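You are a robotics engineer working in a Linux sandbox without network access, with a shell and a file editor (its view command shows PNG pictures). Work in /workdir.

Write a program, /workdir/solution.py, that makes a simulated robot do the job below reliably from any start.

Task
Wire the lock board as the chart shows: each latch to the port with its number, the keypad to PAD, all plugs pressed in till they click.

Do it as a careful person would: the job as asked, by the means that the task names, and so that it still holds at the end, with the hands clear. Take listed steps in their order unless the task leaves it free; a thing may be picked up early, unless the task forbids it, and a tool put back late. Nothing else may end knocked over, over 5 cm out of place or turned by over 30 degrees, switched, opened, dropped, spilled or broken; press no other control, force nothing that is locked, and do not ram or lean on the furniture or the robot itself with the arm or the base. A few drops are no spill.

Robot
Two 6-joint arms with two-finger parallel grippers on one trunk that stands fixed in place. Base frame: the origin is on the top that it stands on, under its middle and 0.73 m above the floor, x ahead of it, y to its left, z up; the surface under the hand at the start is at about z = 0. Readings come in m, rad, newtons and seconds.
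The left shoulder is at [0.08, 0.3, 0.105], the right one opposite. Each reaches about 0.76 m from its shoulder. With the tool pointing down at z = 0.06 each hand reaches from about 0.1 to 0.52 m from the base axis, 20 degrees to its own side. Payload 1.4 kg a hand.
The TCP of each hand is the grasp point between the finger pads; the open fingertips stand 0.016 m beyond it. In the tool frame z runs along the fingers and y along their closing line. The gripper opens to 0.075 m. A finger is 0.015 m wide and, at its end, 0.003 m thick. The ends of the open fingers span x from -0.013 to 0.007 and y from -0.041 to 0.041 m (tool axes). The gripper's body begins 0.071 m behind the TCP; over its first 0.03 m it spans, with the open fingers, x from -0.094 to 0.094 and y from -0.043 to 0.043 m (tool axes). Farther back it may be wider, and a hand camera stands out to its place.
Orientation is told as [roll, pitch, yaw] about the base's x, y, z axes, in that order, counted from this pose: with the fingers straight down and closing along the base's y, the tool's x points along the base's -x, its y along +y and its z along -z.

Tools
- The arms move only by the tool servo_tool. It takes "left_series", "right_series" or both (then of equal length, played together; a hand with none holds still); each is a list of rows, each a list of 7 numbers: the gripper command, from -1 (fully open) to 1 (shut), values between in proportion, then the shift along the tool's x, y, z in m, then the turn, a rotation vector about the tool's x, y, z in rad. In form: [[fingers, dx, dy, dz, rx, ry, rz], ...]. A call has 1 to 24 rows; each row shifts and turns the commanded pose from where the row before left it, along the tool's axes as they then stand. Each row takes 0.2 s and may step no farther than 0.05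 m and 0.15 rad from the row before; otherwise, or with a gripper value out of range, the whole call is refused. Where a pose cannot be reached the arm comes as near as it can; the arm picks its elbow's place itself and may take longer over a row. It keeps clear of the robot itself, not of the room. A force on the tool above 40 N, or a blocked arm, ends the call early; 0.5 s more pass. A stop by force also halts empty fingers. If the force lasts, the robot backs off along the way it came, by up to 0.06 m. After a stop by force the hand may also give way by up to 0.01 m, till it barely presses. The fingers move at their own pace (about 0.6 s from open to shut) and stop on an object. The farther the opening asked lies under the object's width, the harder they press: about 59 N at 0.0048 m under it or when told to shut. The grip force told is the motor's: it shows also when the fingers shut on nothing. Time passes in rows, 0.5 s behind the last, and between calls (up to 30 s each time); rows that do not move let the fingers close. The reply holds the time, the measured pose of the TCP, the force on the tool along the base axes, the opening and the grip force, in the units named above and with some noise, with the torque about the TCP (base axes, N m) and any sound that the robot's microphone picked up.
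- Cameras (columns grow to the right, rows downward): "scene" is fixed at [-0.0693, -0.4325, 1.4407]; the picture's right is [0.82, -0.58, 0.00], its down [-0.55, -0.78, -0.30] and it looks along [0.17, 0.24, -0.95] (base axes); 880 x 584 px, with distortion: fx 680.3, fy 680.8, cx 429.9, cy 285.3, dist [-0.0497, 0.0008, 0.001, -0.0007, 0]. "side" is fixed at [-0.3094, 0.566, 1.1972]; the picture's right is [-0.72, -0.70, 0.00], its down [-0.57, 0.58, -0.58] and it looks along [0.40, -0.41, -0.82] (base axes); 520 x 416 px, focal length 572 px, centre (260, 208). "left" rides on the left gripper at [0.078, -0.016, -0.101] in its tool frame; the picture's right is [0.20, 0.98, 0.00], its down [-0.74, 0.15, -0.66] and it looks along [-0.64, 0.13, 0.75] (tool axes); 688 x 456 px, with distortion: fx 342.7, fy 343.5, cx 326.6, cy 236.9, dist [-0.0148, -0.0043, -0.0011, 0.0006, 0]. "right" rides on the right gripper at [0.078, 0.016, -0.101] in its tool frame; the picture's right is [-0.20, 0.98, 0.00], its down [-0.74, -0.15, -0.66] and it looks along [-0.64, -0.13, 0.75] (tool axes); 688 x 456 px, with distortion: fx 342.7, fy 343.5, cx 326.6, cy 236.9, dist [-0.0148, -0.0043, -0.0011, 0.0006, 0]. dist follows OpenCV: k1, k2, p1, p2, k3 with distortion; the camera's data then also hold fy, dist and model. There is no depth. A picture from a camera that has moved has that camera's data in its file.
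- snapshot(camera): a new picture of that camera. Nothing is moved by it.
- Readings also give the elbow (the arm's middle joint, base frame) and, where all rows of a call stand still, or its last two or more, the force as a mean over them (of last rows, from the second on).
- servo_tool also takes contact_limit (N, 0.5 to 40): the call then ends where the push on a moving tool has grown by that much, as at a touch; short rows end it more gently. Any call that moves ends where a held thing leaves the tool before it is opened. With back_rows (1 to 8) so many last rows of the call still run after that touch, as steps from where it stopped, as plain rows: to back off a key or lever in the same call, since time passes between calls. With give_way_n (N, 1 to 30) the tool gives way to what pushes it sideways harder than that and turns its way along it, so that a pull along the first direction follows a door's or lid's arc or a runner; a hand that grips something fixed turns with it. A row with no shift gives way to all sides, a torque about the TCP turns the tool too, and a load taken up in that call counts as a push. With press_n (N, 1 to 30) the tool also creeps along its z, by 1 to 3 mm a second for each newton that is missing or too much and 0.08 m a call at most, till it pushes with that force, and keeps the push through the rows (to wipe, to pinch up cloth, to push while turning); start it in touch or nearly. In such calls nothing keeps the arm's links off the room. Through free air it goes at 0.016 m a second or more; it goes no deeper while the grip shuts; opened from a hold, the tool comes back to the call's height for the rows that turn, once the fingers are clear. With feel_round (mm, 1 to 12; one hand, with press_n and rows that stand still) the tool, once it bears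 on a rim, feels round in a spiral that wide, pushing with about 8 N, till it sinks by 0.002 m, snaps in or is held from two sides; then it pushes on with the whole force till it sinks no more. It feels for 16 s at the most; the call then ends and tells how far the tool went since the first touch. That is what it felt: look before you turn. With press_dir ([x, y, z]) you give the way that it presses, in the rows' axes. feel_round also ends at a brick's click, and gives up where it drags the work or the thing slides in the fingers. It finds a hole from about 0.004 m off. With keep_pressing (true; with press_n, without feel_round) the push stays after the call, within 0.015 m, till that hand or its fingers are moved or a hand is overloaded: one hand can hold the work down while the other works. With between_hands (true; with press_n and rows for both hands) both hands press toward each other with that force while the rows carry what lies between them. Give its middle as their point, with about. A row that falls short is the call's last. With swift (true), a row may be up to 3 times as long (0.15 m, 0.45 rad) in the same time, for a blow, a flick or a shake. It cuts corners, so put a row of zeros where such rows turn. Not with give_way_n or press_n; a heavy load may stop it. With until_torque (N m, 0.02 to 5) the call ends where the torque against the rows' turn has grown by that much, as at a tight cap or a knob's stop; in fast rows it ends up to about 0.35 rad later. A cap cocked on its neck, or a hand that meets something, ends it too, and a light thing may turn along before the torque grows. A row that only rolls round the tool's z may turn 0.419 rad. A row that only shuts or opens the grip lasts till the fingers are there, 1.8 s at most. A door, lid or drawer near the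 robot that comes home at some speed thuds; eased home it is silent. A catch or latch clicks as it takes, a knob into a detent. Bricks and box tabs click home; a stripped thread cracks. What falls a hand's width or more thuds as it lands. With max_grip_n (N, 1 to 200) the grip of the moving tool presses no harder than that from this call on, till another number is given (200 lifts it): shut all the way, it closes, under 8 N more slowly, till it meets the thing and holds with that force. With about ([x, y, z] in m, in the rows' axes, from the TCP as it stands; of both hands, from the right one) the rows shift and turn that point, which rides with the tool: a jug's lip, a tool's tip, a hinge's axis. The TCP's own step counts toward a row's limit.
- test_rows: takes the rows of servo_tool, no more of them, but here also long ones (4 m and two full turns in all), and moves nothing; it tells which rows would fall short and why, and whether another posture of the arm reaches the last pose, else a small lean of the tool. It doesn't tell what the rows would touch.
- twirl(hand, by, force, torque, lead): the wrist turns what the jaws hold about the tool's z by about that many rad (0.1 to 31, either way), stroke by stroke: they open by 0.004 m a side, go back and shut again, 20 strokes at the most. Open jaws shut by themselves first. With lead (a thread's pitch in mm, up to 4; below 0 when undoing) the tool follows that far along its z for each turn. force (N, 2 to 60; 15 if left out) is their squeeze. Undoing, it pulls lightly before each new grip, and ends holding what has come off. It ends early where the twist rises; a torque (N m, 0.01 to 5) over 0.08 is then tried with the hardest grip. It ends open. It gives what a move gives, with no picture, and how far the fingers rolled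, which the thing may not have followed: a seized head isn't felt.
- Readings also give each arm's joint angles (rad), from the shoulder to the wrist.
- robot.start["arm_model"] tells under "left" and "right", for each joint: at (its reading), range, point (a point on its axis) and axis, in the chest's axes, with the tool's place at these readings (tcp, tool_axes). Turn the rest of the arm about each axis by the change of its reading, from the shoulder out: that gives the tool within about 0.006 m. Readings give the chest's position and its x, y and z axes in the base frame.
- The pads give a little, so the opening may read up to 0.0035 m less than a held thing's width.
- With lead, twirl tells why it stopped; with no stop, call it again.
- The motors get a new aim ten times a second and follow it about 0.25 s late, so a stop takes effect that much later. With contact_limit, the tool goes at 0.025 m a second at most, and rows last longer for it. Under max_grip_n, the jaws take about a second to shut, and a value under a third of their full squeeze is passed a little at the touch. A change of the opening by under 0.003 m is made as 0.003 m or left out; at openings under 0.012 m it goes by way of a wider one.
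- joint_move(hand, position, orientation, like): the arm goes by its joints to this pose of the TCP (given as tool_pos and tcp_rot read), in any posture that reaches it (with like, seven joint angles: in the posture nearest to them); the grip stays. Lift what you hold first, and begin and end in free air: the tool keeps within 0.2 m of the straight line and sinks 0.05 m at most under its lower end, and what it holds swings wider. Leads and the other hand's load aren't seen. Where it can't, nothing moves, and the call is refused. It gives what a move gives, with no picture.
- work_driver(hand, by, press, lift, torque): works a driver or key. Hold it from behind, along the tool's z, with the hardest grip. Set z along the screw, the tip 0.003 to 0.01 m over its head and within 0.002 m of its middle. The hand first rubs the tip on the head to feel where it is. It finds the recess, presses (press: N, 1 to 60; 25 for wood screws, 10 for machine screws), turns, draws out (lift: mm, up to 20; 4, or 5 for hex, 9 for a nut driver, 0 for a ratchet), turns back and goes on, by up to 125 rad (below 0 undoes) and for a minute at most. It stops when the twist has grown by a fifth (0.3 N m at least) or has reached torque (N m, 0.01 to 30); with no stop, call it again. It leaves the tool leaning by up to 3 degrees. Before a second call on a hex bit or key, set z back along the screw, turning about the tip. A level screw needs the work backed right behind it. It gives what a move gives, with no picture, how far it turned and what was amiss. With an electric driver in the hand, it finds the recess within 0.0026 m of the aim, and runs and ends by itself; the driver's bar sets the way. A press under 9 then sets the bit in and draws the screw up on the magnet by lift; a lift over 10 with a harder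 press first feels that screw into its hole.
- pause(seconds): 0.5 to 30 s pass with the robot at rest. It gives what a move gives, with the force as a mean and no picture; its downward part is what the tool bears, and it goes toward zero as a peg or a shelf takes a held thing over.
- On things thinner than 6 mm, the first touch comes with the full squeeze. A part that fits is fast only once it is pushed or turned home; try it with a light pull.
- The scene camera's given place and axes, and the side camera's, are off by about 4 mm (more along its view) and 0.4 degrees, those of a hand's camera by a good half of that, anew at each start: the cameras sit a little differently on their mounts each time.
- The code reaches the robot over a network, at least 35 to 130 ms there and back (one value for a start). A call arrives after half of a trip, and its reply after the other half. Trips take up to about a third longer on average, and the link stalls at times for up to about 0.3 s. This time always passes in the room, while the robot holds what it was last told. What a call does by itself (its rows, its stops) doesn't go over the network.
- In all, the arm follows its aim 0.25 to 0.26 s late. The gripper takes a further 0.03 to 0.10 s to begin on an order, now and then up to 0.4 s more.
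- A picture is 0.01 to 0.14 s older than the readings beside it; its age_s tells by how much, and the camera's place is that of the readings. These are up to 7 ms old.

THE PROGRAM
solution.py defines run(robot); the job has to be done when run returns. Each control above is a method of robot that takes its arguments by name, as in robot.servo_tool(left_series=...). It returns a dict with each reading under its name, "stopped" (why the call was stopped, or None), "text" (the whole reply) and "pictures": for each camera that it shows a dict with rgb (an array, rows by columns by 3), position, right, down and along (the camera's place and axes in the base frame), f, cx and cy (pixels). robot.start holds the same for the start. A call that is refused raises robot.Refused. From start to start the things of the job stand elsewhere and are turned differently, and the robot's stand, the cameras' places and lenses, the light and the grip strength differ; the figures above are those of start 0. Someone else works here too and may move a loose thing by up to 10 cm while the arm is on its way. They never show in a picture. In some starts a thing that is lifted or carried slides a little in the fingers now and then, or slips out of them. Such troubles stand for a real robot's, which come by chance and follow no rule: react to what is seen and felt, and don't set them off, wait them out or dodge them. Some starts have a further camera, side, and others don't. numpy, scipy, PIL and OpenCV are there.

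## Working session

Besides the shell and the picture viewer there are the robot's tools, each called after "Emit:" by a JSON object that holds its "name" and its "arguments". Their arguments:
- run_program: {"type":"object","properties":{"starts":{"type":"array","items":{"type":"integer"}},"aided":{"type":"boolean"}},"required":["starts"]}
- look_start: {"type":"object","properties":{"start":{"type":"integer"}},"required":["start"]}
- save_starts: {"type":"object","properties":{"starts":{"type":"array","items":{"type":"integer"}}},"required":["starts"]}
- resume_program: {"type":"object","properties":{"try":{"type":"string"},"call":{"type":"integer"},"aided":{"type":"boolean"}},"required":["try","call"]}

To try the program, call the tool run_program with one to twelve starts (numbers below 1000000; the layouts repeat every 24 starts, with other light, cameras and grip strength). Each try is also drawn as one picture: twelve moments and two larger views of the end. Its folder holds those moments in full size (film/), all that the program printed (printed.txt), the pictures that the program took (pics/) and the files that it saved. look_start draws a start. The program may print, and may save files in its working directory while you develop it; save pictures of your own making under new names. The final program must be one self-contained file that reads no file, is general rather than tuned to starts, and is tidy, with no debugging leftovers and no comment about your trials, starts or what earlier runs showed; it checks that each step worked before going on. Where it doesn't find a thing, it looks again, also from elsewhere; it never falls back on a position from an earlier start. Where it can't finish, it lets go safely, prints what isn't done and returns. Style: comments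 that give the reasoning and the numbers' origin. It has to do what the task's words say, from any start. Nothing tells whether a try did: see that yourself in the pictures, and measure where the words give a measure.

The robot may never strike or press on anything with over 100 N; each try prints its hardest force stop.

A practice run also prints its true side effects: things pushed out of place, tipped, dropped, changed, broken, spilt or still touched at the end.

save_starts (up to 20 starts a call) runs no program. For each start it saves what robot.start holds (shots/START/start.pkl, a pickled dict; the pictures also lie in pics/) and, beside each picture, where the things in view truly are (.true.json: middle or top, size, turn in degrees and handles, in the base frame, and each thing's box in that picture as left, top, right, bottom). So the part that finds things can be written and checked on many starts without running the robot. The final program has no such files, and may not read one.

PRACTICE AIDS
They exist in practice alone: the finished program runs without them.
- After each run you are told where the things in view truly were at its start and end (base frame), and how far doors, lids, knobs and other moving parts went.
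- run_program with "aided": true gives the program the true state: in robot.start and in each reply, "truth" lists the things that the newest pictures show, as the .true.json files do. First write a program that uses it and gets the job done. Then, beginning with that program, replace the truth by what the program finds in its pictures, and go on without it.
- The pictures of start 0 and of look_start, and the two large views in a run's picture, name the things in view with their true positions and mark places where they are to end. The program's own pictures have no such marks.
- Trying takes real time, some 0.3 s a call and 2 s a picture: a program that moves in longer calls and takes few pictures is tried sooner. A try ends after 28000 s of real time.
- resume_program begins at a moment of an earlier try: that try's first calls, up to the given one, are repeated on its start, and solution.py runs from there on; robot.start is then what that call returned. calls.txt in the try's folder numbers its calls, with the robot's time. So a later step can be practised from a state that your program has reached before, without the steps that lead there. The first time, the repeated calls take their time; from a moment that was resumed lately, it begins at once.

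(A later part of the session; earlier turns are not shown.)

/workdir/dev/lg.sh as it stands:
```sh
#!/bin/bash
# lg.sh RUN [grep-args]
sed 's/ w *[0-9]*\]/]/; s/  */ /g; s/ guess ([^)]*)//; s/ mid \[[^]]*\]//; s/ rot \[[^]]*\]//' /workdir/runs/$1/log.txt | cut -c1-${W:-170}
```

```bash
cd /workdir; W=140 dev/lg.sh 032_start10 | grep -v " land\| bear"; echo; W=140 dev/lg.sh 033_start1| grep -v " land\| bear"
```

```text
[ 141 0.0] === CONNECT red port 2 latch 2
[ 141 0.0] best of 0: inf
[ 141 0.0] LAYOUT latch 2 port 2
[ 141 0.0] best of 1: 1.6 r[ 62. -150. 31.] hd0 tl0 y0.0 q1.00 right [ 58.8 -148.2 39.9] f150 t-15 r0
[ 141 0.0] hang [-20. -10. 18.] True
[ 141 0.0] best of 1: 7.2 r[-20. -10. 25.] hd120 tl90 y0.0 q1.00 right [-16.6 -15.9 33.4] f120 t25 r0
[ 141 0.0] hang [ 20. -330. 2.] True
[ 141 0.0] best of 1: 9.7 r[ 20. -330. 9.] hd-103 tl90 y0.0 q1.00 right [ 21.5 -323.4 17.4] f-103 t25 r0
[ 141 0.0] hang [ 20. -270. 2.] True
[ 141 0.0] best of 1: 9.4 r[ 20. -270. 9.] hd-109 tl90 y0.0 q1.00 right [ 21.8 -264.8 18.4] f-109 t15 r0
[ 141 0.0] hang [ 40. -10. 18.] True
[ 141 0.0] best of 1: 6.9 r[ 40. -10. 25.] hd99 tl90 y0.0 q1.00 right [ 41.1 -16.7 33.4] f99 t25 r0
[ 141 0.0] hang [ -60. -230. 2.] True
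[ 141 0.0] best of 1: 9.6 r[ -60. -230. 9.] hd-147 tl90 y0.0 q1.00 right [ -56.7 -227.9 19.2] f-147 t5 r0
[ 141 0.0] hang [ -60. -110. 2.] True
[ 141 0.0] best of 1: 9.2 r[ -60. -110. 9.] hd162 tl90 y0.0 q1.00 right [ -56.3 -111.2 19.2] f162 t5 r0
[ 141 0.0] hang [-80. -50. 18.] True
[ 141 0.0] best of 1: 8.3 r[-80. -50. 25.] hd145 tl90 y0.0 q1.00 right [-75.5 -53.2 34.4] f145 t15 r0
[ 141 0.0] hang [-120. -110. 2.] True
[ 141 0.0] best of 1: 10.3 r[-120. -110. 9.] hd168 tl90 y0.0 q1.00 right [-116.1 -110.1 19.2] f-178 t5 r1
[ 143 249.8] v47 right [ 43.8 -140.3 92.8] f150 t-15 r-0 marks 4 d[-0.1 0.5 0.2] 
[ 143 249.8] track r[ 62. -150. 31.] hd0 tl0 y0.0 q1.00 
[ 143 249.8] grasp 1.4 [ 58.8 -148.2 39.9] f150 t-15 r0 (x-1.3 y0.0 z9.5 a15) 0.032
[ 145 251.8] v48 right [ 54.9 -145.8 59.3] f150 t-15 r-0 marks 4 d[0.1 0.4 0.3] 
[ 145 251.8] track r[ 62. -150. 31.] hd0 tl0 y0.0 q1.00 
[ 148 255.7] !! servo_tool heard pop stopped None
[ 150 256.6] v49 right [ 44.7 -142.6 90.9] f150 t-15 r-0 marks 5 d[-0. -1.4 -0.7] 
[ 150 256.6] held (x-1.2 y0.3 z8.3 a15) q0.89 open 14.1/57.2 tip [ 47.4 -144.1 61.2] 
[ 153 264.6] cp source [-20. -10. 18.]
[ 153 264.6] INSERT latch 2 (x-1.2 y0.3 z8.3 a15) facing 240
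[ 155 268.9] v50 right [ 65.9 -156.6 76.7] f-120 t-15 r0 marks 21 d[-0.4 1.7 0.3] 
[ 155 268.9] held (x-0.6 y0.5 z7.5 a14) q0.87 open 14.1/56.8 tip [ 66.8 -153.9 47.6] 
[ 157 272.3] v51 right [ 69.1 -156.8 47.7] f-120 t-14 r-0 marks 21 d[0.4 0.5 0.9] TIP [ 70. -154.4 18.6]
[ 157 272.3] held (x-0.7 y0.5 z7.6 a14) q0.90 open 14.1/57.0 tip [ 70.1 -154.3 18.5] 
[ 157 272.3] GAUGED (x-0.9 y0.4 z8.2 a14) tip [ 70.3 -154. 18. ]
[ 159 275.8] v52 right [ 61.1 -152.3 45.4] f-120 t-14 r-0 marks 20 d[-0.2 0.3 0.1] TIP [ 62.1 -149.6 15.7]
[ 160 277.6] !! servo_tool heard snap stopped None
[ 164 282.1] === CONNECT red port 2 latch 2
[ 166 283.2] v53 right [ 10.5 -117.3 151.2] f-120 t-15 r-0 marks 20 d[-0.5 -0.7 -1.1] 
[ 166 283.2] plugs (0.1s) r[ 2.3 -39.2 26.8] hd-176 tl91 y0.0 q0.93
[ 168 287.5] v54 right [-52. -35.8 177.9] f-30 t45 r0 marks 24 d[-0.8 -0.7 -2.9] 
[ 168 287.5] plugs (0.9s) r[ -97.2 -276.8 7.9] hd80 tl90 y0.0 q0.95; r[ -50.3 -285.6 7.8] hd79 tl90 y0.0 q0.90; r[ 4.1 -36.9 20.8] hd-179 tl
[ 168 287.5] trace None steps 48 misfit 0.60 last [182.6 1.9 48.3] zmax 75
[ 170 294.8] v55 right [ 22.9 -63.8 171.9] f-180 t-30 r0 marks 5 d[-0.4 0.6 0.5] 
[ 170 294.8] plugs (0.0s) 
[ 170 294.8] trace r[ 2.3 -39.2 26.8] hd-176 tl91 y0.0 q0.93 steps 51 misfit 0.36 last [ 22. -36.9 25.5] zmax 70
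[ 170 294.8] best of 1: 9.8 r[ 2.3 -39.2 26.8] hd-176 tl91 y0.0 q0.93 right [ 4.5 -39. 37.5] f-176 t-4 r-0
[ 172 298.4] v56 right [ 1.5 -39.7 92.1] f-176 t-4 r-1 marks 18 d[ 0. 0.2 -1. ] 
[ 172 298.4] track r[ 2.8 -37.3 25.1] hd-178 tl90 y0.0 q0.86 
[ 172 298.4] grasp 9.1 [ 4.9 -37.2 35.8] f-178 t-5 r-0 (x3.0 y0.0 z10.5 a95) 0.032
[ 174 300.4] v57 right [ 3.5 -36.6 54.1] f-178 t-5 r0 marks 18 d[-0.2 -0.1 0.1] 
[ 174 300.4] track r[ 3. -37.4 24.8] hd-178 tl90 y0.0 q0.83 
[ 178 304.4] v58 right [ 0.4 -38.7 85.3] f-178 t-4 r-1 marks 18 d[ 1.4 -1.4 -1.2] 
[ 178 304.4] held (x3.1 y0.3 z12.4 a91) q0.84 open 14.1/56.9 tip [-23.8 -39.2 71.6] 
[ 178 304.4] cp source [ 2.3 -39.2 26.8]
[ 178 304.4] TURN (x3.1 y0.3 z12.4 a91) -> 25 at [-25. 70. 18.] way [ 0. -1. 0.] tilts [-39.1 -20. ]
[ 180 309.0] v59 right [-21.8 83.6 61.8] f-91 t-38 r-0 marks 7 d[ 0.5 -2.2 -1.7] 
[ 180 309.0] held (x3.3 y0.2 z12.3 a88) q0.76 open 14.1/57.2 tip [-22. 71.6 36. ] 
[ 186 315.3] v60 right [-26.1 76.9 34.6] f-90 t-37 r0 marks 7 d[-2.6 2.8 -0.3] 
[ 186 315.3] held (x1.7 y0.1 z14.7 a67) q0.63 open 14.8/5.4 tip [-26.4 73.4 2.8] 
[ 188 317.8] v61 right [-25. 70.1 42.8] f-90 t-30 r0 marks 10 d[-0.3 0.6 0.3] 
[ 188 317.8] held (x-1.5 y0.3 z18.9 a50) q0.79 open 14.8/4.6 tip [-25.7 73.4 6.4] 
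[ 189 320.1] !! servo_tool heard None stopped stopped in row 4 (right hand): the held thing left the tool; the commanded pose is now the mea
[ 190 320.9] RECOVER <run_path>.Setback: the right arm was stopped: stopped in row 4 (right hand): the held thing left the tool; the command
[ 193 324.4] === CONNECT stop
[ 193 324.4] END seated ['keypad', 'PAD', 'latch 2']

[ 73 0.0] === CONNECT blue PAD keypad
[ 73 0.0] best of 0: inf
[ 73 0.0] LAYOUT keypad PAD
[ 73 0.0] best of 1: 2.6 b[-165. -97. 31.] hd0 tl0 y0.0 q1.00 right [-165. -102.3 39.1] f-90 t-25 r0
[ 73 0.0] hang [-260. -250. 2.] True
[ 73 0.0] best of 1: inf
[ 73 0.0] hang [-260. -190. 2.] True
[ 73 0.0] best of 1: inf
[ 73 0.0] hang [-260. -30. 2.] False
[ 73 0.0] hang [-260. 30. 2.] False
[ 73 0.0] hang [-220. 70. 2.] False
[ 73 0.0] hang [-200. -270. 2.] True
[ 73 0.0] best of 1: inf
[ 73 0.0] hang [-200. 10. 2.] True
[ 73 0.0] best of 1: 16.1 b[-200. 10. 9.] hd108 tl90 y0.0 q1.00 left [-195.1 10.1 21.9] f137 t2 r-15
[ 73 0.0] hang [-160. 50. 2.] True
[ 73 0.0] best of 1: 10.2 b[-160. 50. 9.] hd88 tl90 y0.0 q1.00 left [-160.9 46.2 19.2] f74 t5 r-1
[ 75 109.5] v27 right [-166.1 -126.4 87.3] f-90 t-25 r-0 marks 29 d[-0.3 -0.1 -1.8] 
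[ 75 109.5] track b[-165. -97. 31.] hd0 tl0 y0.0 q1.00 
[ 75 109.5] grasp 2.4 [-165. -102.3 39.1] f-90 t-25 r0 (x-1.4 y0.0 z9.6 a25) 0.032
[ 77 111.1] v28 right [-165.7 -111.8 51. ] f-90 t-25 r0 marks 21 d[ 0.9 -0.4 0.3] 
[ 77 111.1] track b[-165. -97. 31.] hd0 tl0 y0.0 q1.00 
[ 80 115.1] !! servo_tool heard pop stopped None
[ 82 116.1] v29 right [-169.7 -123.8 85. ] f-90 t-24 r0 marks 26 d[-2.6 1.2 -1.4] 
[ 82 116.1] held (x-3.9 y0.0 z9.7 a24) q0.97 open 14.1/54.3 tip [-169.9 -116. 52.8] 
[ 85 125.8] cp source [-160. 50. 2.]
[ 85 125.8] INSERT keypad (x-3.9 y0.0 z9.7 a24) facing 270
[ 87 129.8] v30 right [-152.6 -103.8 80.8] f-90 t-24 r-0 marks 24 d[-1.2 0.2 -0.9] 
[ 87 129.8] held (x-4.2 y-0.0 z10.0 a27) q0.95 open 14.1/53.9 tip [-152.4 -97. 48.4] 
[ 89 133.3] v31 right [-147.9 -107.8 50.5] f-91 t-27 r-0 marks 23 d[ 3.1 -1. 0.6] TIP [-147.6 -99.6 18.5]
[ 89 133.3] held (x-4.0 y0.0 z9.9 a27) q0.92 open 14.1/54.0 tip [-147.7 -99.8 18.5] 
[ 89 133.3] GAUGED (x-4.2 y-0.0 z10.6 a27) tip [-147.6 -99.4 18. ]
[ 91 136.7] v32 right [-166. -102.5 50. ] f-90 t-27 r-0 marks 24 d[-0.4 -0.5 -0.4] TIP [-165.9 -93.8 17.6]
[ 93 139.8] v33 right [-165. -105.1 46.8] f-90 t-27 r0 marks 23 d[ 0.2 -0.1 -0.1] TIP [-165.1 -96.6 14.3]
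[ 94 141.6] !! servo_tool heard snap stopped None
[ 98 146.5] === CONNECT blue PAD keypad
[ 100 147.4] v34 right [-175.7 -143.3 164.6] f-90 t-30 r-0 marks 25 d[-3.5 1.1 -0.2] 
[ 100 147.4] plugs (0.1s) b[-182.8 67.6 9.9] hd129 tl91 y1.0 q0.93
[ 102 149.2] v35 right [-230.6 -123.7 159.9] f-120 t-30 r0 marks 32 d[-0.8 0.2 -2.1] 
[ 102 149.2] plugs (0.1s) b[-183.1 66.8 10.8] hd128 tl90 y1.0 q0.93
[ 102 149.2] trace None steps 48 misfit 0.54 last [-1.3 74.9 2.1] zmax 94
[ 105 157.9] v36 left [-38.3 87.4 137.7] f-62 t29 r-3 marks 22 d[ 0.3 -5.5 -3.6] 
[ 107 159.6] v37 left [-103.6 33.6 171. ] f-60 t30 r0 marks 27 d[-0.5 1.1 0.2] 
[ 107 159.6] plugs (0.2s) b[-183. 68.1 8.9] hd128 tl90 y0.0 q0.88
[ 107 159.6] trace b[-183. 68.1 8.9] hd128 tl90 y0.0 q0.88 steps 49 misfit 0.41 last [-169.3 52.5 10.1] zmax 76
[ 107 159.6] best of 1: 8.4 b[-183. 68.1 8.9] hd128 tl90 y0.0 q0.88 left [-179.4 63.9 18.2] f128 t15 r-1
[ 110 169.3] v38 left [-171.6 46.4 71. ] f128 t15 r-3 marks 7 d[ 3.3 -2.8 0.4] 
[ 110 169.3] track b[-182.9 67.2 10.9] hd128 tl89 y1.0 q0.89 
[ 110 169.3] grasp 6.4 [-179.7 62.9 20.4] f128 t14 r1 (x2.9 y0.0 z10.5 a75 n) 0.032
[ 112 171.6] v39 left [-176.5 58.2 38.4] f128 t14 r0 marks 3 d[-0.3 -0.6 -0.2] 
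[ 112 171.6] track b[-183.3 67.3 10.8] hd128 tl89 y1.0 q0.84 
[ 116 175.3] v40 left [-171.5 53.3 74.1] f128 t14 r0 marks 9 d[ 1.1 0.6 -0.2] 
[ 116 175.3] held (x4.1 y-0.1 z8.8 a74 n) q0.83 open 13.2/54.2 tip [-190.9 77.7 65.6] 
[ 116 175.3] cp source [-183. 68.1 8.9]
[ 116 175.3] TURN (x4.1 y-0.1 z8.8 a74 n) -> 25 at [-80. 70. 18.] way [ 0. -1. 0.] tilts [-21.6 -20. ]
[ 118 181.0] v41 left [-91.2 92.8 61.5] f-91 t-20 r3 marks 5 d[-1.7 -0.7 0.2] 
[ 118 181.0] held (x3.8 y0.0 z9.4 a76 n) q0.65 open 13.2/54.6 tip [-92.7 71.8 37.4] 
[ 124 187.4] v42 left [-83.3 88.8 41.6] f-90 t-22 r1 marks 6 d[0.7 2.6 0.7] 
[ 124 187.4] held (x1.9 y0.1 z12.1 a67 n) q0.68 open 14.0/5.1 tip [-83.7 74.2 11.8] 
[ 126 189.2] v43 left [-83. 79.1 42.6] f-90 t-21 r1 marks 8 d[-0.3 0.3 -0.3] 
[ 126 189.2] held (x-1.9 y-0.1 z14.2 a51 n) q0.73 open 13.9/5.0 tip [-83.4 73.2 8.6] 
[ 128 191.1] v44 left [-82.7 63.7 43.3] f-90 t-19 r1 marks 6 d[-0.3 0.4 0.1] 
[ 128 191.1] held (x-9.0 y-0.7 z15.9 a38 n) q0.48 open 13.9/4.4 tip [-82.3 69.5 7.6] 
[ 128 191.1] held (x-11.2 y-0.1 z19.6 a39 n) q0.46 open 13.9/4.4 tip [-82.9 72.2 5. ] 
[ 130 193.5] INSERT PAD (x-9.0 y-0.7 z15.9 a38 n) facing 180
[ 132 197.6] v45 left [-86.5 -0.1 76.7] f-180 t-37 r-1 marks 21 d[-0.3 1.4 -1.5] 
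[ 132 197.6] held (x-10.4 y-0.1 z18.0 a32 n) q0.84 open 12.9/54.3 tip [-65. -0.5 43.7] 
[ 134 200.9] v46 left [-86.5 -2.4 54.2] f-180 t-31 r-1 marks 19 d[ 0.2 -1.1 1.1] TIP [-68.8 -2.8 19. ]
[ 134 200.9] held (x-11.2 y-0.0 z19.2 a31 n) q0.83 open 12.9/54.1 tip [-67.3 -2.7 18.4] 
[ 134 200.9] GAUGED (x-11.3 y0.0 z19.7 a31 n) tip [-67. -2.6 18. ]
[ 136 204.2] v47 left [-103.7 0.1 54.1] f180 t-31 r-0 marks 19 d[-0.1 0.1 0.3] TIP [-83.8 -0.1 18.2]
[ 138 207.3] v48 left [-101.8 -0.4 49.9] f-180 t-32 r0 marks 19 d[ 0.1 -0.1 -0.5] TIP [-81.7 -0.2 14. ]
[ 139 209.0] !! servo_tool heard snap stopped None
[ 143 213.7] === CONNECT stop
[ 143 213.7] END seated ['keypad', 'PAD']
```

```bash
cd /workdir; ls; wc -l src/*.py; ls runs | tail -20
```

```text
bak
dev
pics
runs
shots
solution.py
src
start0
  132 src/10_base.py
  305 src/20_plate.py
  283 src/30_plug.py
   56 src/33_cord.py
   58 src/35_fingers.py
  250 src/40_arm.py
  207 src/50_room.py
  170 src/60_plan.py
  523 src/70_job.py
   10 src/90_run.py
 1994 total
021_start1
021_start20
022_start20
022_start7
023_start20
023_start7
024_start20
024_start7
025_start20
025_start7
026_start20
026_start7
027_start1
027_start10
028_start10
029_start0
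030_start10
031_start10
032_start10
033_start1
```

```bash
cd /workdir; cat src/70_job.py | head -520
```

```text
# ---------------------------------------------------------------------------
# The job
# ---------------------------------------------------------------------------

HIGH, LOW = 0.16, 0.10          # the TCP's height on its way: over the cords, or with a lead that is tied
SURE = 0.6                      # the share of a plug's outline that has to agree; a cord reaches 0.57
TRIES = 12                      # for each socket
LIGHT_GRIP = 1.5                # N: holds a plug, yet lets 2 to 4 N at its nose turn it


def off_ray(view, through, point):
    """How far a point lies from the line of sight through another."""
    return norm(np.cross(point - view.t, through - view.t)) / norm(through - view.t)


def around(*places):
    return np.vstack([place + ring(0.035, 0)[::2] for place in places])


class Job:
    def __init__(self, robot):
        self.robot = robot
        self.arms = {hand: Arm(robot, hand) for hand in SIDE}
        self.room = None
        self.active = None          # the arm that is away from its rest
        self.spots = []             # where the scene camera sees red or blue that no hand has looked at
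        self.taken_from = None      # the pose at which the plug in the hand was taken
        self.sighted = set()        # the hands that have found themselves by the plate
        self.tries = dict.fromkeys(SOCKETS, 0)
        self.laid_out = set()       # the sockets for which a free end has been laid out

    # -- getting about

    def prepare(self):
        """Find the plate and clear the view."""
        self.room = Room(find_plate(self.robot.start["pictures"])[0], self.arms)
        for arm in sorted(self.arms.values(), key=lambda arm: -self.room.route(arm, self.room.rest(arm), HIGH)[1]):
            self.park(arm)
        pictures = self.robot.snapshot(camera="scene")["pictures"]
        self.room.plate, score = find_plate({**self.robot.start["pictures"], **pictures})
        if score < PLATE_MATCH:
            raise Setback("the lock board is not in sight")
        self.room.chart = find_chart(View(pictures["scene"]), self.room.plate)
        self.note_spots(View(pictures["scene"]))

    def overview(self):
        return View(self.robot.snapshot(camera="scene")["pictures"]["scene"])

    def note_spots(self, view):
        self.spots = []
        for kind in SHAPE:
            depth = cv2.distanceTransform((view.colour(kind) > 0).astype(np.uint8), cv2.DIST_L2, 5)
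            rows, cols = np.nonzero((depth >= cv2.dilate(depth, np.ones((5, 5)))) & (depth > 1.9) & (depth < 7))
            if len(rows):
                rays = view.rays(np.c_[cols, rows])
                places = view.t + rays * (0.007 - view.t[2]) / rays[:, 2:]
                self.spots += [(kind, place) for place in places if self.room.on_bench(place)]

    def travel(self, arm, pose, height):
        goal = arm.joints_for(*pose)
        arm.check_reach([goal])
        self.go(arm, goal, height)

    def go(self, arm, goal, height):
        joints, gap = self.room.route(arm, goal, height)
        if gap < 0:
            # No lean clears that line, so go by way of the rest, where the arm is drawn in.
            between = self.room.rest(arm)
            between[0] = arm.q[0]
            arm.through(self.room.route(arm, between, height)[0])
            joints, _ = self.room.route(arm, goal, height)
        arm.through(joints)

    def park(self, arm):
        arm.open_to(FULL_OPENING)
        self.go(arm, self.room.rest(arm), HIGH)

    def use(self, arm):
        """Only one arm is out at a time. Before its first work it finds itself by the plate."""
        if self.active not in (None, arm):
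            self.park(self.active)
        self.active = arm
        earlier = []
        while arm.hand not in self.sighted:
            _, pose, ray = self.room.viewpoint(arm, around(self.room.plate.point(-20, 50 * SIDE[arm.hand])), earlier)
            if pose is None or len(earlier) > 4:
                raise Setback(f"the {arm.hand} hand does not see the plate")
            earlier.append(ray)
            self.travel(arm, pose, HIGH)
            if arm.sight_plate(arm.picture(), self.room.plate):
                self.sighted.add(arm.hand)

    def look(self, arm):
        view = arm.picture()
        arm.sight_plate(view, self.room.plate)
        return view

    # -- finding plugs

    def look_at(self, points, earlier):
        """A picture of those points by the hand that gets there best, from a new side."""
        options = [(*self.room.viewpoint(arm, points, earlier), arm) for arm in self.arms.values()]
        _, pose, ray, arm = min(options, key=lambda option: option[0] + 1.5 * (option[3] is not self.active))
        if pose is None:
            return None
        earlier.append(ray)
        self.use(arm)
        arm.open_to(FULL_OPENING)
        self.travel(arm, pose, HIGH)
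        return self.look(arm)

    def loose_in(self, view, kind, centre, radius, level=0.012):
        """The plugs near `centre` that are in no socket."""
        seated = [plug.place for plug in self.room.seated.values() if plug.kind == kind]

        def wanted(place):
            return norm(place - centre) < radius and all(off_ray(view, place, other) > 0.009 for other in seated)

        return [plug for plug in plugs_in(view, kind, wanted, level)
                if plug.quality > SURE and -0.015 < plug.place[2] < 0.1 and self.room.on_bench(plug.place)
                and all(norm(plug.place - other) > 0.015 for other in seated)]

    def remember(self, view, kind, centre, radius):
        """Bring the list of loose plugs up to date for the part of the bench that the view shows well."""
        def shown(place):
            return (norm(place - centre) < radius and norm(place - view.t) < 0.42
                    and view.shows(place + 0.02 * CORNERS * [1, 1, 0]).all())

        def better(new):
            """A partly hidden plug may seem to stand on end; then an earlier, clearer fit counts."""
            same = [old for old in self.room.loose if old.kind == kind and off_ray(view, new.place, old.place) < 0.01]
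            return new if new.flat else max([new, *same], key=lambda plug: plug.quality)

        found = [better(new) for new in self.loose_in(view, kind, centre, radius)]
        self.room.loose = [old for old in self.room.loose if old.kind != kind or not shown(old.place)
                           and all(norm(old.place - new.place) > 0.025 for new in found)] + found
        self.spots = [(colour, place) for colour, place in self.spots if colour != kind or not shown(place)]

    def best_of(self, plugs, socket):
        """Cost, Planner and Grasp: the cheapest way to get one of the plugs into the socket."""
        plate, best = self.room.plate, (np.inf, None, None)
        hole = plate.point(*SOCKETS[socket])
        for plug in sorted(plugs, key=lambda plug: norm(plug.place - hole)):
            # A plug that is left behind near the chart tends to be dragged against it.
            left = max([plate.local(other.place)[0] - 75 for other in plugs if are_mates(plug, other)] + [0])
            for arm in self.arms.values():
                extra = 12 * norm(plug.place - hole) + 0.06 * left + 0.5 * (arm is not self.active)
                planner = Planner(self.room, arm, plug.kind, socket, plug.place)
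                cost, grasp = planner.grasp(plug, best[0] - extra)
                best = min(best, (cost + extra, planner, grasp), key=first)
        return best

    def find_spare(self, kind, socket):
        """Planner and Grasp for the best plug of an unused lead."""
        plate, hole = self.room.plate, self.room.plate.point(*SOCKETS[socket])
        side = np.sign(SOCKETS[socket][1])
        beside = [plate.point(x, s * y, -11) for s in (side, -side) for y in (290, 460) for x in (-200, 0)]
        earlier = []
        for search in range(2 + len(beside)):
            if search == 1:
                self.rest()
                self.note_spots(self.overview())
            while True:
                spots = [place for colour, place in self.spots
                         if colour == kind and (search > 0 or plate.local(place)[1] * side > 0)]
                if not spots:
                    break
                near = min(spots, key=lambda place: norm(place - hole))
                group = [place for place in spots if norm(place - near) < 0.2]
                target = (np.min(group, 0) + np.max(group, 0)) / 2
                view = self.look_at(np.array(group), [])
                self.spots = [spot for spot in self.spots if spot[1] is not near]
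                if view:
                    self.remember(view, kind, target, 0.3)
            view = self.look_at(around(beside[search - 2]), earlier) if search > 1 else None
            if view:
                self.remember(view, kind, beside[search - 2], 0.3)
            best = self.best_of([plug for plug in self.room.loose if plug.kind == kind], socket)
            if best[1]:
                return best[1:]
        raise Setback(f"no {kind} lead is in reach for {socket}")

    def follow_cord(self, anchor):
        """The free plug on the cord of a seated one, or None."""
        views, earlier = [], []
        # The free end has trailed along from where the lead lay, and mostly ends within 0.2 m.
        back = (anchor.source - anchor.place) * [1, 1, 0]
        points = around(anchor.place, anchor.place + 0.04 * UP + 0.06 * anchor.trail,
                        anchor.place * [1, 1, 0] + back * 0.18 / max(norm(back), 0.18))
        for looks in range(6):
            view = self.look_at(points, earlier)
            if view:
                views = views[-2:] + [view]
                self.remember(view, anchor.kind, anchor.place, 0.34)
            if len(views) > 1:
                ends = [plug for plug in self.room.loose if plug.kind == anchor.kind]
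                end, cord, misfit = trace_cord(views, self.room.plate, anchor, ends)
                if end and misfit < 1 + 0.1 * looks:
                    return end
                points = around(*cord[::12], cord[-1])
        return None

    def track(self, view, plug):
        """The same plug in a new picture."""
        if plug in self.room.seated.values():
            return plug
        others = [other.place for other in self.room.loose if other is not plug]
        seen = [either_side(view, refine_plug(view, plug.kind, plug.pose, plug.flat))]
        if seen[0].quality < 0.78:
            seen += [new for new in self.loose_in(view, plug.kind, plug.place, 0.06, plug.place[2])
                     if all(norm(new.place - other) > min(0.015, norm(new.place - plug.place)) for other in others)]
        new = max(seen, key=lambda new: new.quality - 4 * norm(new.place - plug.place))
        self.room.loose = [other for other in self.room.loose if other is not plug]
        if new.quality < 0.5:
            raise Setback("the plug is no longer where it was")
        self.room.loose.append(new)
        return new

    # -- handling a plug

    def approach(self, planner, grasp):
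        """Close in on a plug with a new look at each stage; gives the Grasp as revised, and its pose."""
        arm, plug = planner.arm, grasp.plug
        self.use(arm)
        arm.open_to(PICK_OPENINGS[0])
        self.travel(arm, backed(grasp.pose(plug), 0.055), HIGH)
        near = 0                                # how many looks were taken from just over the plug
        for looks in range(8):
            plug = self.track(self.look(arm), plug)
            if not looks or not grasp.suits(plug):
                grasp = planner.grasp(plug, near=grasp.axes)[1] or grasp
            if not grasp.suits(plug):
                raise Setback("the plug can't be taken as it lies")
            pose = grasp.pose(plug)
            turn = norm(rot_vector(arm.pose[1].T @ pose[1]))
            off = norm((pose[1].T @ (arm.at(GRIP) - pose[0]) - GRIP)[:2]) + 0.015 * turn
            if off > (0.016 if near else 0.025) or turn > 0.6:
                arm.move(backed(arm.pose, 0.02))
                self.travel(arm, backed(pose, 0.055), LOW)
                near = 0
            elif near and off < grasp.opening / 2 - 0.0085 + 0.002 * (near - 1):
                return grasp, pose
            else:
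                arm.open_to(grasp.opening)
                arm.move(*[backed(pose, by) for by in ((0.018,) if near else (0.03, 0.018))], step=0.012)
                near += 1
        raise Setback("the plug keeps moving")

    def pick(self, planner, grasp):
        """Take a plug and lift it, out of its socket if it is in one; gives it as held."""
        arm, room = planner.arm, self.room
        grasp, pose = self.approach(planner, grasp)
        arm.move(backed(pose, 0.012), pose, step=0.012)
        arm.settle(pose, GRIP, 0.002, 1)
        arm.open_to(0)
        arm.wait(max_grip_n=200)
        self.taken_from = pose
        room.loose = [other for other in room.loose
                      if norm(other.place - arm.at(GRIP)) > 0.015 and not are_mates(grasp.plug, other)]
        self.check_grip(arm)
        if grasp.plug in room.seated.values():
            # It comes out at 9 N.
            arm.bear([shifted(pose, 0.012 * UP)], grasp.held.tip, 10 * UP, 4)
            room.seated = {socket: plug for socket, plug in room.seated.items() if plug is not grasp.plug}
            arm.heard = ""
        arm.move(backed(pose, 0.055))
        # The pads give by 1 mm for 59 N; the body's sides measure 14 and 15 mm.
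        across = arm.opening + arm.squeeze / 59000 > 0.0144
        return self.see_held(arm, Held(planner.kind, across, grasp.held.place, grasp.held.angle), 0.006, 0.45)

    @staticmethod
    def check_grip(arm):
        if not 0.0122 < arm.opening < 0.0157:
            raise Setback("the fingers hold no plug by its body")

    def see_held(self, arm, guess, shift=0.003, turn=0.2):
        self.check_grip(arm)
        view = self.look(arm).seen_from(arm.mount)
        held, quality = fit_held(view, guess, shift, turn)
        if quality < 0.6:
            held, quality = max((held, quality), fit_held(view, guess, 0.009, 0.7), key=lambda fit: fit[1])
        if quality < 0.4:
            raise Setback("the plug sits badly in the fingers")
        return held

    def turn(self, arm, turn, height):
        """Turn the plug in the fingers against a wall, with a look after each step; gives it as then held."""
        self.travel(arm, shifted(turn.pose(turn.held, 0.006), 0.03 * UP), height)
        held = self.see_held(arm, turn.held)
        force = 4.0
        for step in range(10):
            left = turn.sense * (held.angle - turn.angle)
            # The farther the plug has slid, the less the pads hold it, and a last step may push it out.
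            if left < np.radians(6 if norm(held.place - GRIP) < 0.007 else 14) or force > 10:
                break
            if not turn.bears(arm.at(held.tip)):
                start = turn.pose(held, 0.005)
                clear = [shifted(arm.pose, 0.015 * UP - 0.003 * turn.way)] if step else []
                arm.move(*clear, shifted(start, 0.018 * UP), start, step=0.012)
                arm.settle(start, held.tip, 0.0015, 2)
                arm.wait(2, max_grip_n=LIGHT_GRIP)
            aim = turned(held, held.angle - turn.sense * min(left, np.radians(18)))
            arm.bear([turn.pose(held), turn.pose(aim)], held.tip, force * turn.way)
            held = self.see_held(arm, turned(held, (held.angle + aim.angle) / 2), 0.004, 0.35)
            # A step that falls short by a radian's 30 mm at the hand lacks 9 N, at the arm's 0.3 N/mm.
            force += 7 * turn.sense * (held.angle - aim.angle) + 0.1
        if left > np.radians(20):
            self.room.failed.append(arm.pose)
        arm.wait(2, max_grip_n=200)
        clear = shifted(arm.pose, -0.003 * turn.way)
        arm.move(clear, shifted(clear, 0.03 * UP))
        return held

    def gauged(self, arm, held):
        """The plug that stands on the board's level, seen anew.

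        A picture tells the line of sight to it well but its distance only to 1.5 mm. Weighed
        against the arm's 0.7 mm in height, a tip that seems 1 mm too high is 1 mm farther off.
        """
        held = self.see_held(arm, held)
        sight, down = (held.place - arm.mount[1]) / norm(held.place - arm.mount[1]), -arm.pose[1][2]
        high = np.clip(arm.at(held.tip)[2] - TOP, -0.006, 0.006)
        return held.at(held.place + high * (sight + (1 - sight @ down) * down), held.angle)

    def enter(self, arm, held, facing, hole, aside):
        """Stand the plug beside the socket, then on it, each time corrected by the last miss.

        Gives the plug as held once its tip has sunk into the socket's mouth, else None.
        """
        pose = upright_pose(held, facing, hole + aside)
        landing, above = arm.joints_for(*pose), arm.joints_for(*shifted(pose, 0.014 * UP))
        arm.check_reach([landing, above])
        descent = landing - above
        arm.land(landing, descent, held.tip)
        held, aim = self.gauged(arm, held), hole
        # What is left in doubt is mostly the distance from the camera, so the search runs that way.
        search = iter([(-2.5, 0), (2.5, 0), (0, 2.2), (0, -2.2), (-4.5, 0), (4.5, 0)] * 2)
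        for attempt in range(9):
            goal = arm.joints_for(*upright_pose(held, facing, np.r_[aim[:2], arm.at(held.tip)[2]]))
            arm.check_reach([goal])
            landing = landing + goal - arm.q
            arm.land(landing, descent, held.tip)
            self.look(arm)
            tip = arm.at(held.tip)
            if tip[2] < TOP - 0.0009 and norm((tip - hole)[:2]) < 0.006:
                return held
            if norm((tip - aim)[:2]) < 0.0013:
                aim = hole + rot_z(facing)[:, :2] @ next(search) / 1000
        return None

    def push(self, arm, held, facing, hole):
        """Push the plug home in steps of force; tells whether it clicked."""
        clicks = arm.heard.count("snap")
        # A plug snaps in at 15 to 22 N, 9 mm deep; from about 27 N on it slides in the fingers.
        for force in (18, 26):
            arm.bear([upright_pose(held, facing, hole - 0.009 * UP)], held.tip, -force * UP, 4)
            if arm.heard.count("snap") > clicks:
                break
        arm.send([(arm.command + arm.q) / 2, arm.q])
        return arm.heard.count("snap") > clicks

    def insert(self, arm, socket, held, facing, height):
        hole = self.room.plate.point(*SOCKETS[socket])
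        # The flat to touch lies clear of the socket: beside a round one, along a blue one, off the keys.
        aside = 0.009 * heading(facing + np.pi / 2) if held.kind == "red" else 0.014 * self.room.plate.R[:, 0]
        self.travel(arm, upright_pose(held, facing, hole + aside + 0.03 * UP), height)
        for side in (1, -1, 1):
            held = self.see_held(arm, held)
            entered = self.enter(arm, held, facing, hole, side * aside)
            if entered and self.push(arm, entered, facing, hole):
                return
            arm.move(shifted(arm.pose, 0.02 * UP), step=0.005)
        raise Setback(f"the plug does not click into {socket}")

    def release(self, arm):
        arm.open_to(RELEASE_OPENING)
        for _ in range(3):
            arm.wait(2, max_grip_n=200)
            if arm.opening > 0.022:
                break
        self.taken_from = None
        arm.move(shifted(arm.pose, 0.02 * UP), backed(shifted(arm.pose, 0.02 * UP), 0.025), step=0.015)
        # A cord may be looped round the fingers. It slips off as they rise, but not once they are wide open.
        arm.through([self.room.raised(arm, HIGH - 0.02)])

    def lay_out(self, tied, socket):
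        """Bring a free end that is out of sight or reach to where it can be taken for `socket`.

        The lead is pulled out of `tied`, lifted till it hangs, let down on open ground and plugged in again.
        """
        anchor = self.room.seated[tied]
        _, planner, grasp = self.best_of([anchor], tied)
        if planner is None:
            raise Setback(f"the plug in {tied} can't be taken out")
        arm, (places, clear), options = planner.arm, self.room.open_ground(), []
        ways = (places - planner.hole) * [1, 1, 0]
        far = np.linalg.norm(ways, axis=1)
        # The plug comes down within about 40 mm of the aim, and lies with its nose away from the socket.
        worth = np.where((0.11 < far) & (far < 0.19), np.minimum(clear, 0.05), -1)
        for _ in range(8):
            k = worth.argmax()
            # The lead hangs 0.27 m long: it passes over the other cords from 0.39 m and lies down from 0.25 m.
            joints = self.room.hanging(arm, places[k], (0.39, 0.32, 0.25))
            if joints:
                pose = lying(*places[k, :2], np.arctan2(ways[k, 1], ways[k, 0]), places[k, 2] + 0.007)
                cost = min(self.best_of([Plug(anchor.kind, pose, 1.0)], socket)[0], 20)
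                options.append((cost - 150 * worth[k], places[k], joints))
            worth[np.linalg.norm(places - places[k], axis=1) < 0.05] = -1
        if not options:
            raise Setback("there is no room to lay the lead out")
        _, planner.source, joints = min(options, key=first)
        held = self.pick(planner, grasp)
        self.go(arm, joints[0], 0.39)
        arm.wait(8)
        arm.ramp(joints[1:], [4, 4])
        self.seat(planner, tied, held, LOW)

    def connect(self, kind, socket, tied):
        """Put a plug into the socket: a new lead's, or the free end of the one in the socket `tied`."""
        if tied:
            end = self.follow_cord(self.room.seated[tied]) if self.tries[socket] % 4 else None
            cost, planner, grasp = self.best_of([end] if end else [], socket)
            # A grasp that barely fits is worth the risk only once the lead has been laid out.
            if cost > (25 if socket in self.laid_out else 13):
                self.laid_out.add(socket)
                return self.lay_out(tied, socket)
        else:
            planner, grasp = self.find_spare(kind, socket)
        return self.seat(planner, socket, self.pick(planner, grasp), LOW if tied else HIGH)

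    def seat(self, planner, socket, held, height):
        arm, kind = planner.arm, planner.kind
        planner.obstacles = self.room.obstacles(arm)
        for turns in itertools.count():
            _, turn, facing = planner.way(held)
            if facing is None or turn and turns == 3:
                raise Setback("the plug can't be pushed in as it is held")
            if turn is None:
                break
            held = self.turn(arm, turn, height)
            height = LOW
        self.insert(arm, socket, held, facing, height)
        seated = Plug(kind, (tool_axes(facing), planner.hole + SHAPE[kind].half[2] * UP), 1.0)
        seated.trail, seated.source = -heading(facing), planner.source
        self.room.seated[socket], self.room.failed, self.taken_from = seated, [], None
        self.release(arm)

    # -- the work as a whole

    def inspect(self):
        """Look at the seated plugs, and strike off those that three looks do not find home."""
        for arm in self.arms.values():
            arm.heard = ""
        unseen = list(self.room.seated)
        while unseen:
            socket, earlier = unseen[0], []
            while socket in unseen and len(earlier) < 3:
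                places = np.array([self.room.seated[other].place for other in unseen])
                near = np.linalg.norm(places - places[0], axis=1) < (0.01 if earlier else 0.17)
                view = self.look_at(around(*places[near]), earlier)
                if view is None:
                    raise Setback(f"no hand can look at {socket}")
                unseen = [other for other in unseen if not stands(view, self.room.seated[other])]
            if socket in unseen:
                print("The plug has come out of", socket)
                unseen.remove(socket)
                del self.room.seated[socket]

    def rest(self):
        if self.active:
            self.park(self.active)
        self.active = None

    def put_back(self):
        """Bring a plug that the hand still holds down to where it was taken."""
        arm, pose, self.taken_from = self.active, self.taken_from, None
        if pose:
            self.spots += [(kind, pose[0]) for kind in SHAPE]
        if pose and arm.opening > 0.005:
            arm.wait(max_grip_n=200)
            self.travel(arm, backed(pose, 0.055), LOW)
            arm.move(backed(pose, 0.02))

    def attempt(self, step, *args):
        """Do a step. If anything goes wrong in it, free the hand, so that the work can go on."""
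        try:
            step(*args)
        except Exception as why:
            print("Setback:", why)
            self.recover()

    def recover(self):
        if self.active:
            self.room.failed.append(self.active.pose)
            for step in (self.put_back, lambda: self.release(self.active)):
                with contextlib.suppress(Setback, self.robot.Refused):
                    step()

    def next_step(self):
        """Kind of lead, socket, and the socket of its other end if that is in; a begun lead goes first."""
        seated = self.room.seated
        for kind, a, b in sorted(WIRING, key=lambda lead: not any(end in seated for end in lead[1:])):
            # A lead that will not go in by one end is begun by the other.
            for socket, other in sorted(((a, b), (b, a)), key=lambda ends: self.tries[ends[0]] // 4):
                if socket not in seated:
                    return kind, socket, other if other in seated else None
        return None

    def work(self):
        """Wire lead after lead until a last look finds all plugs home, or a socket has had its tries."""
        inspected = False
        while True:
            step = self.next_step()
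            if any("pop" in arm.heard for arm in self.arms.values()) or not step and not inspected:
                self.attempt(self.inspect)
                inspected = True
            elif step and self.tries[step[1]] < TRIES:
                self.tries[step[1]] += 1
                self.attempt(self.connect, *step)
                inspected = False
```

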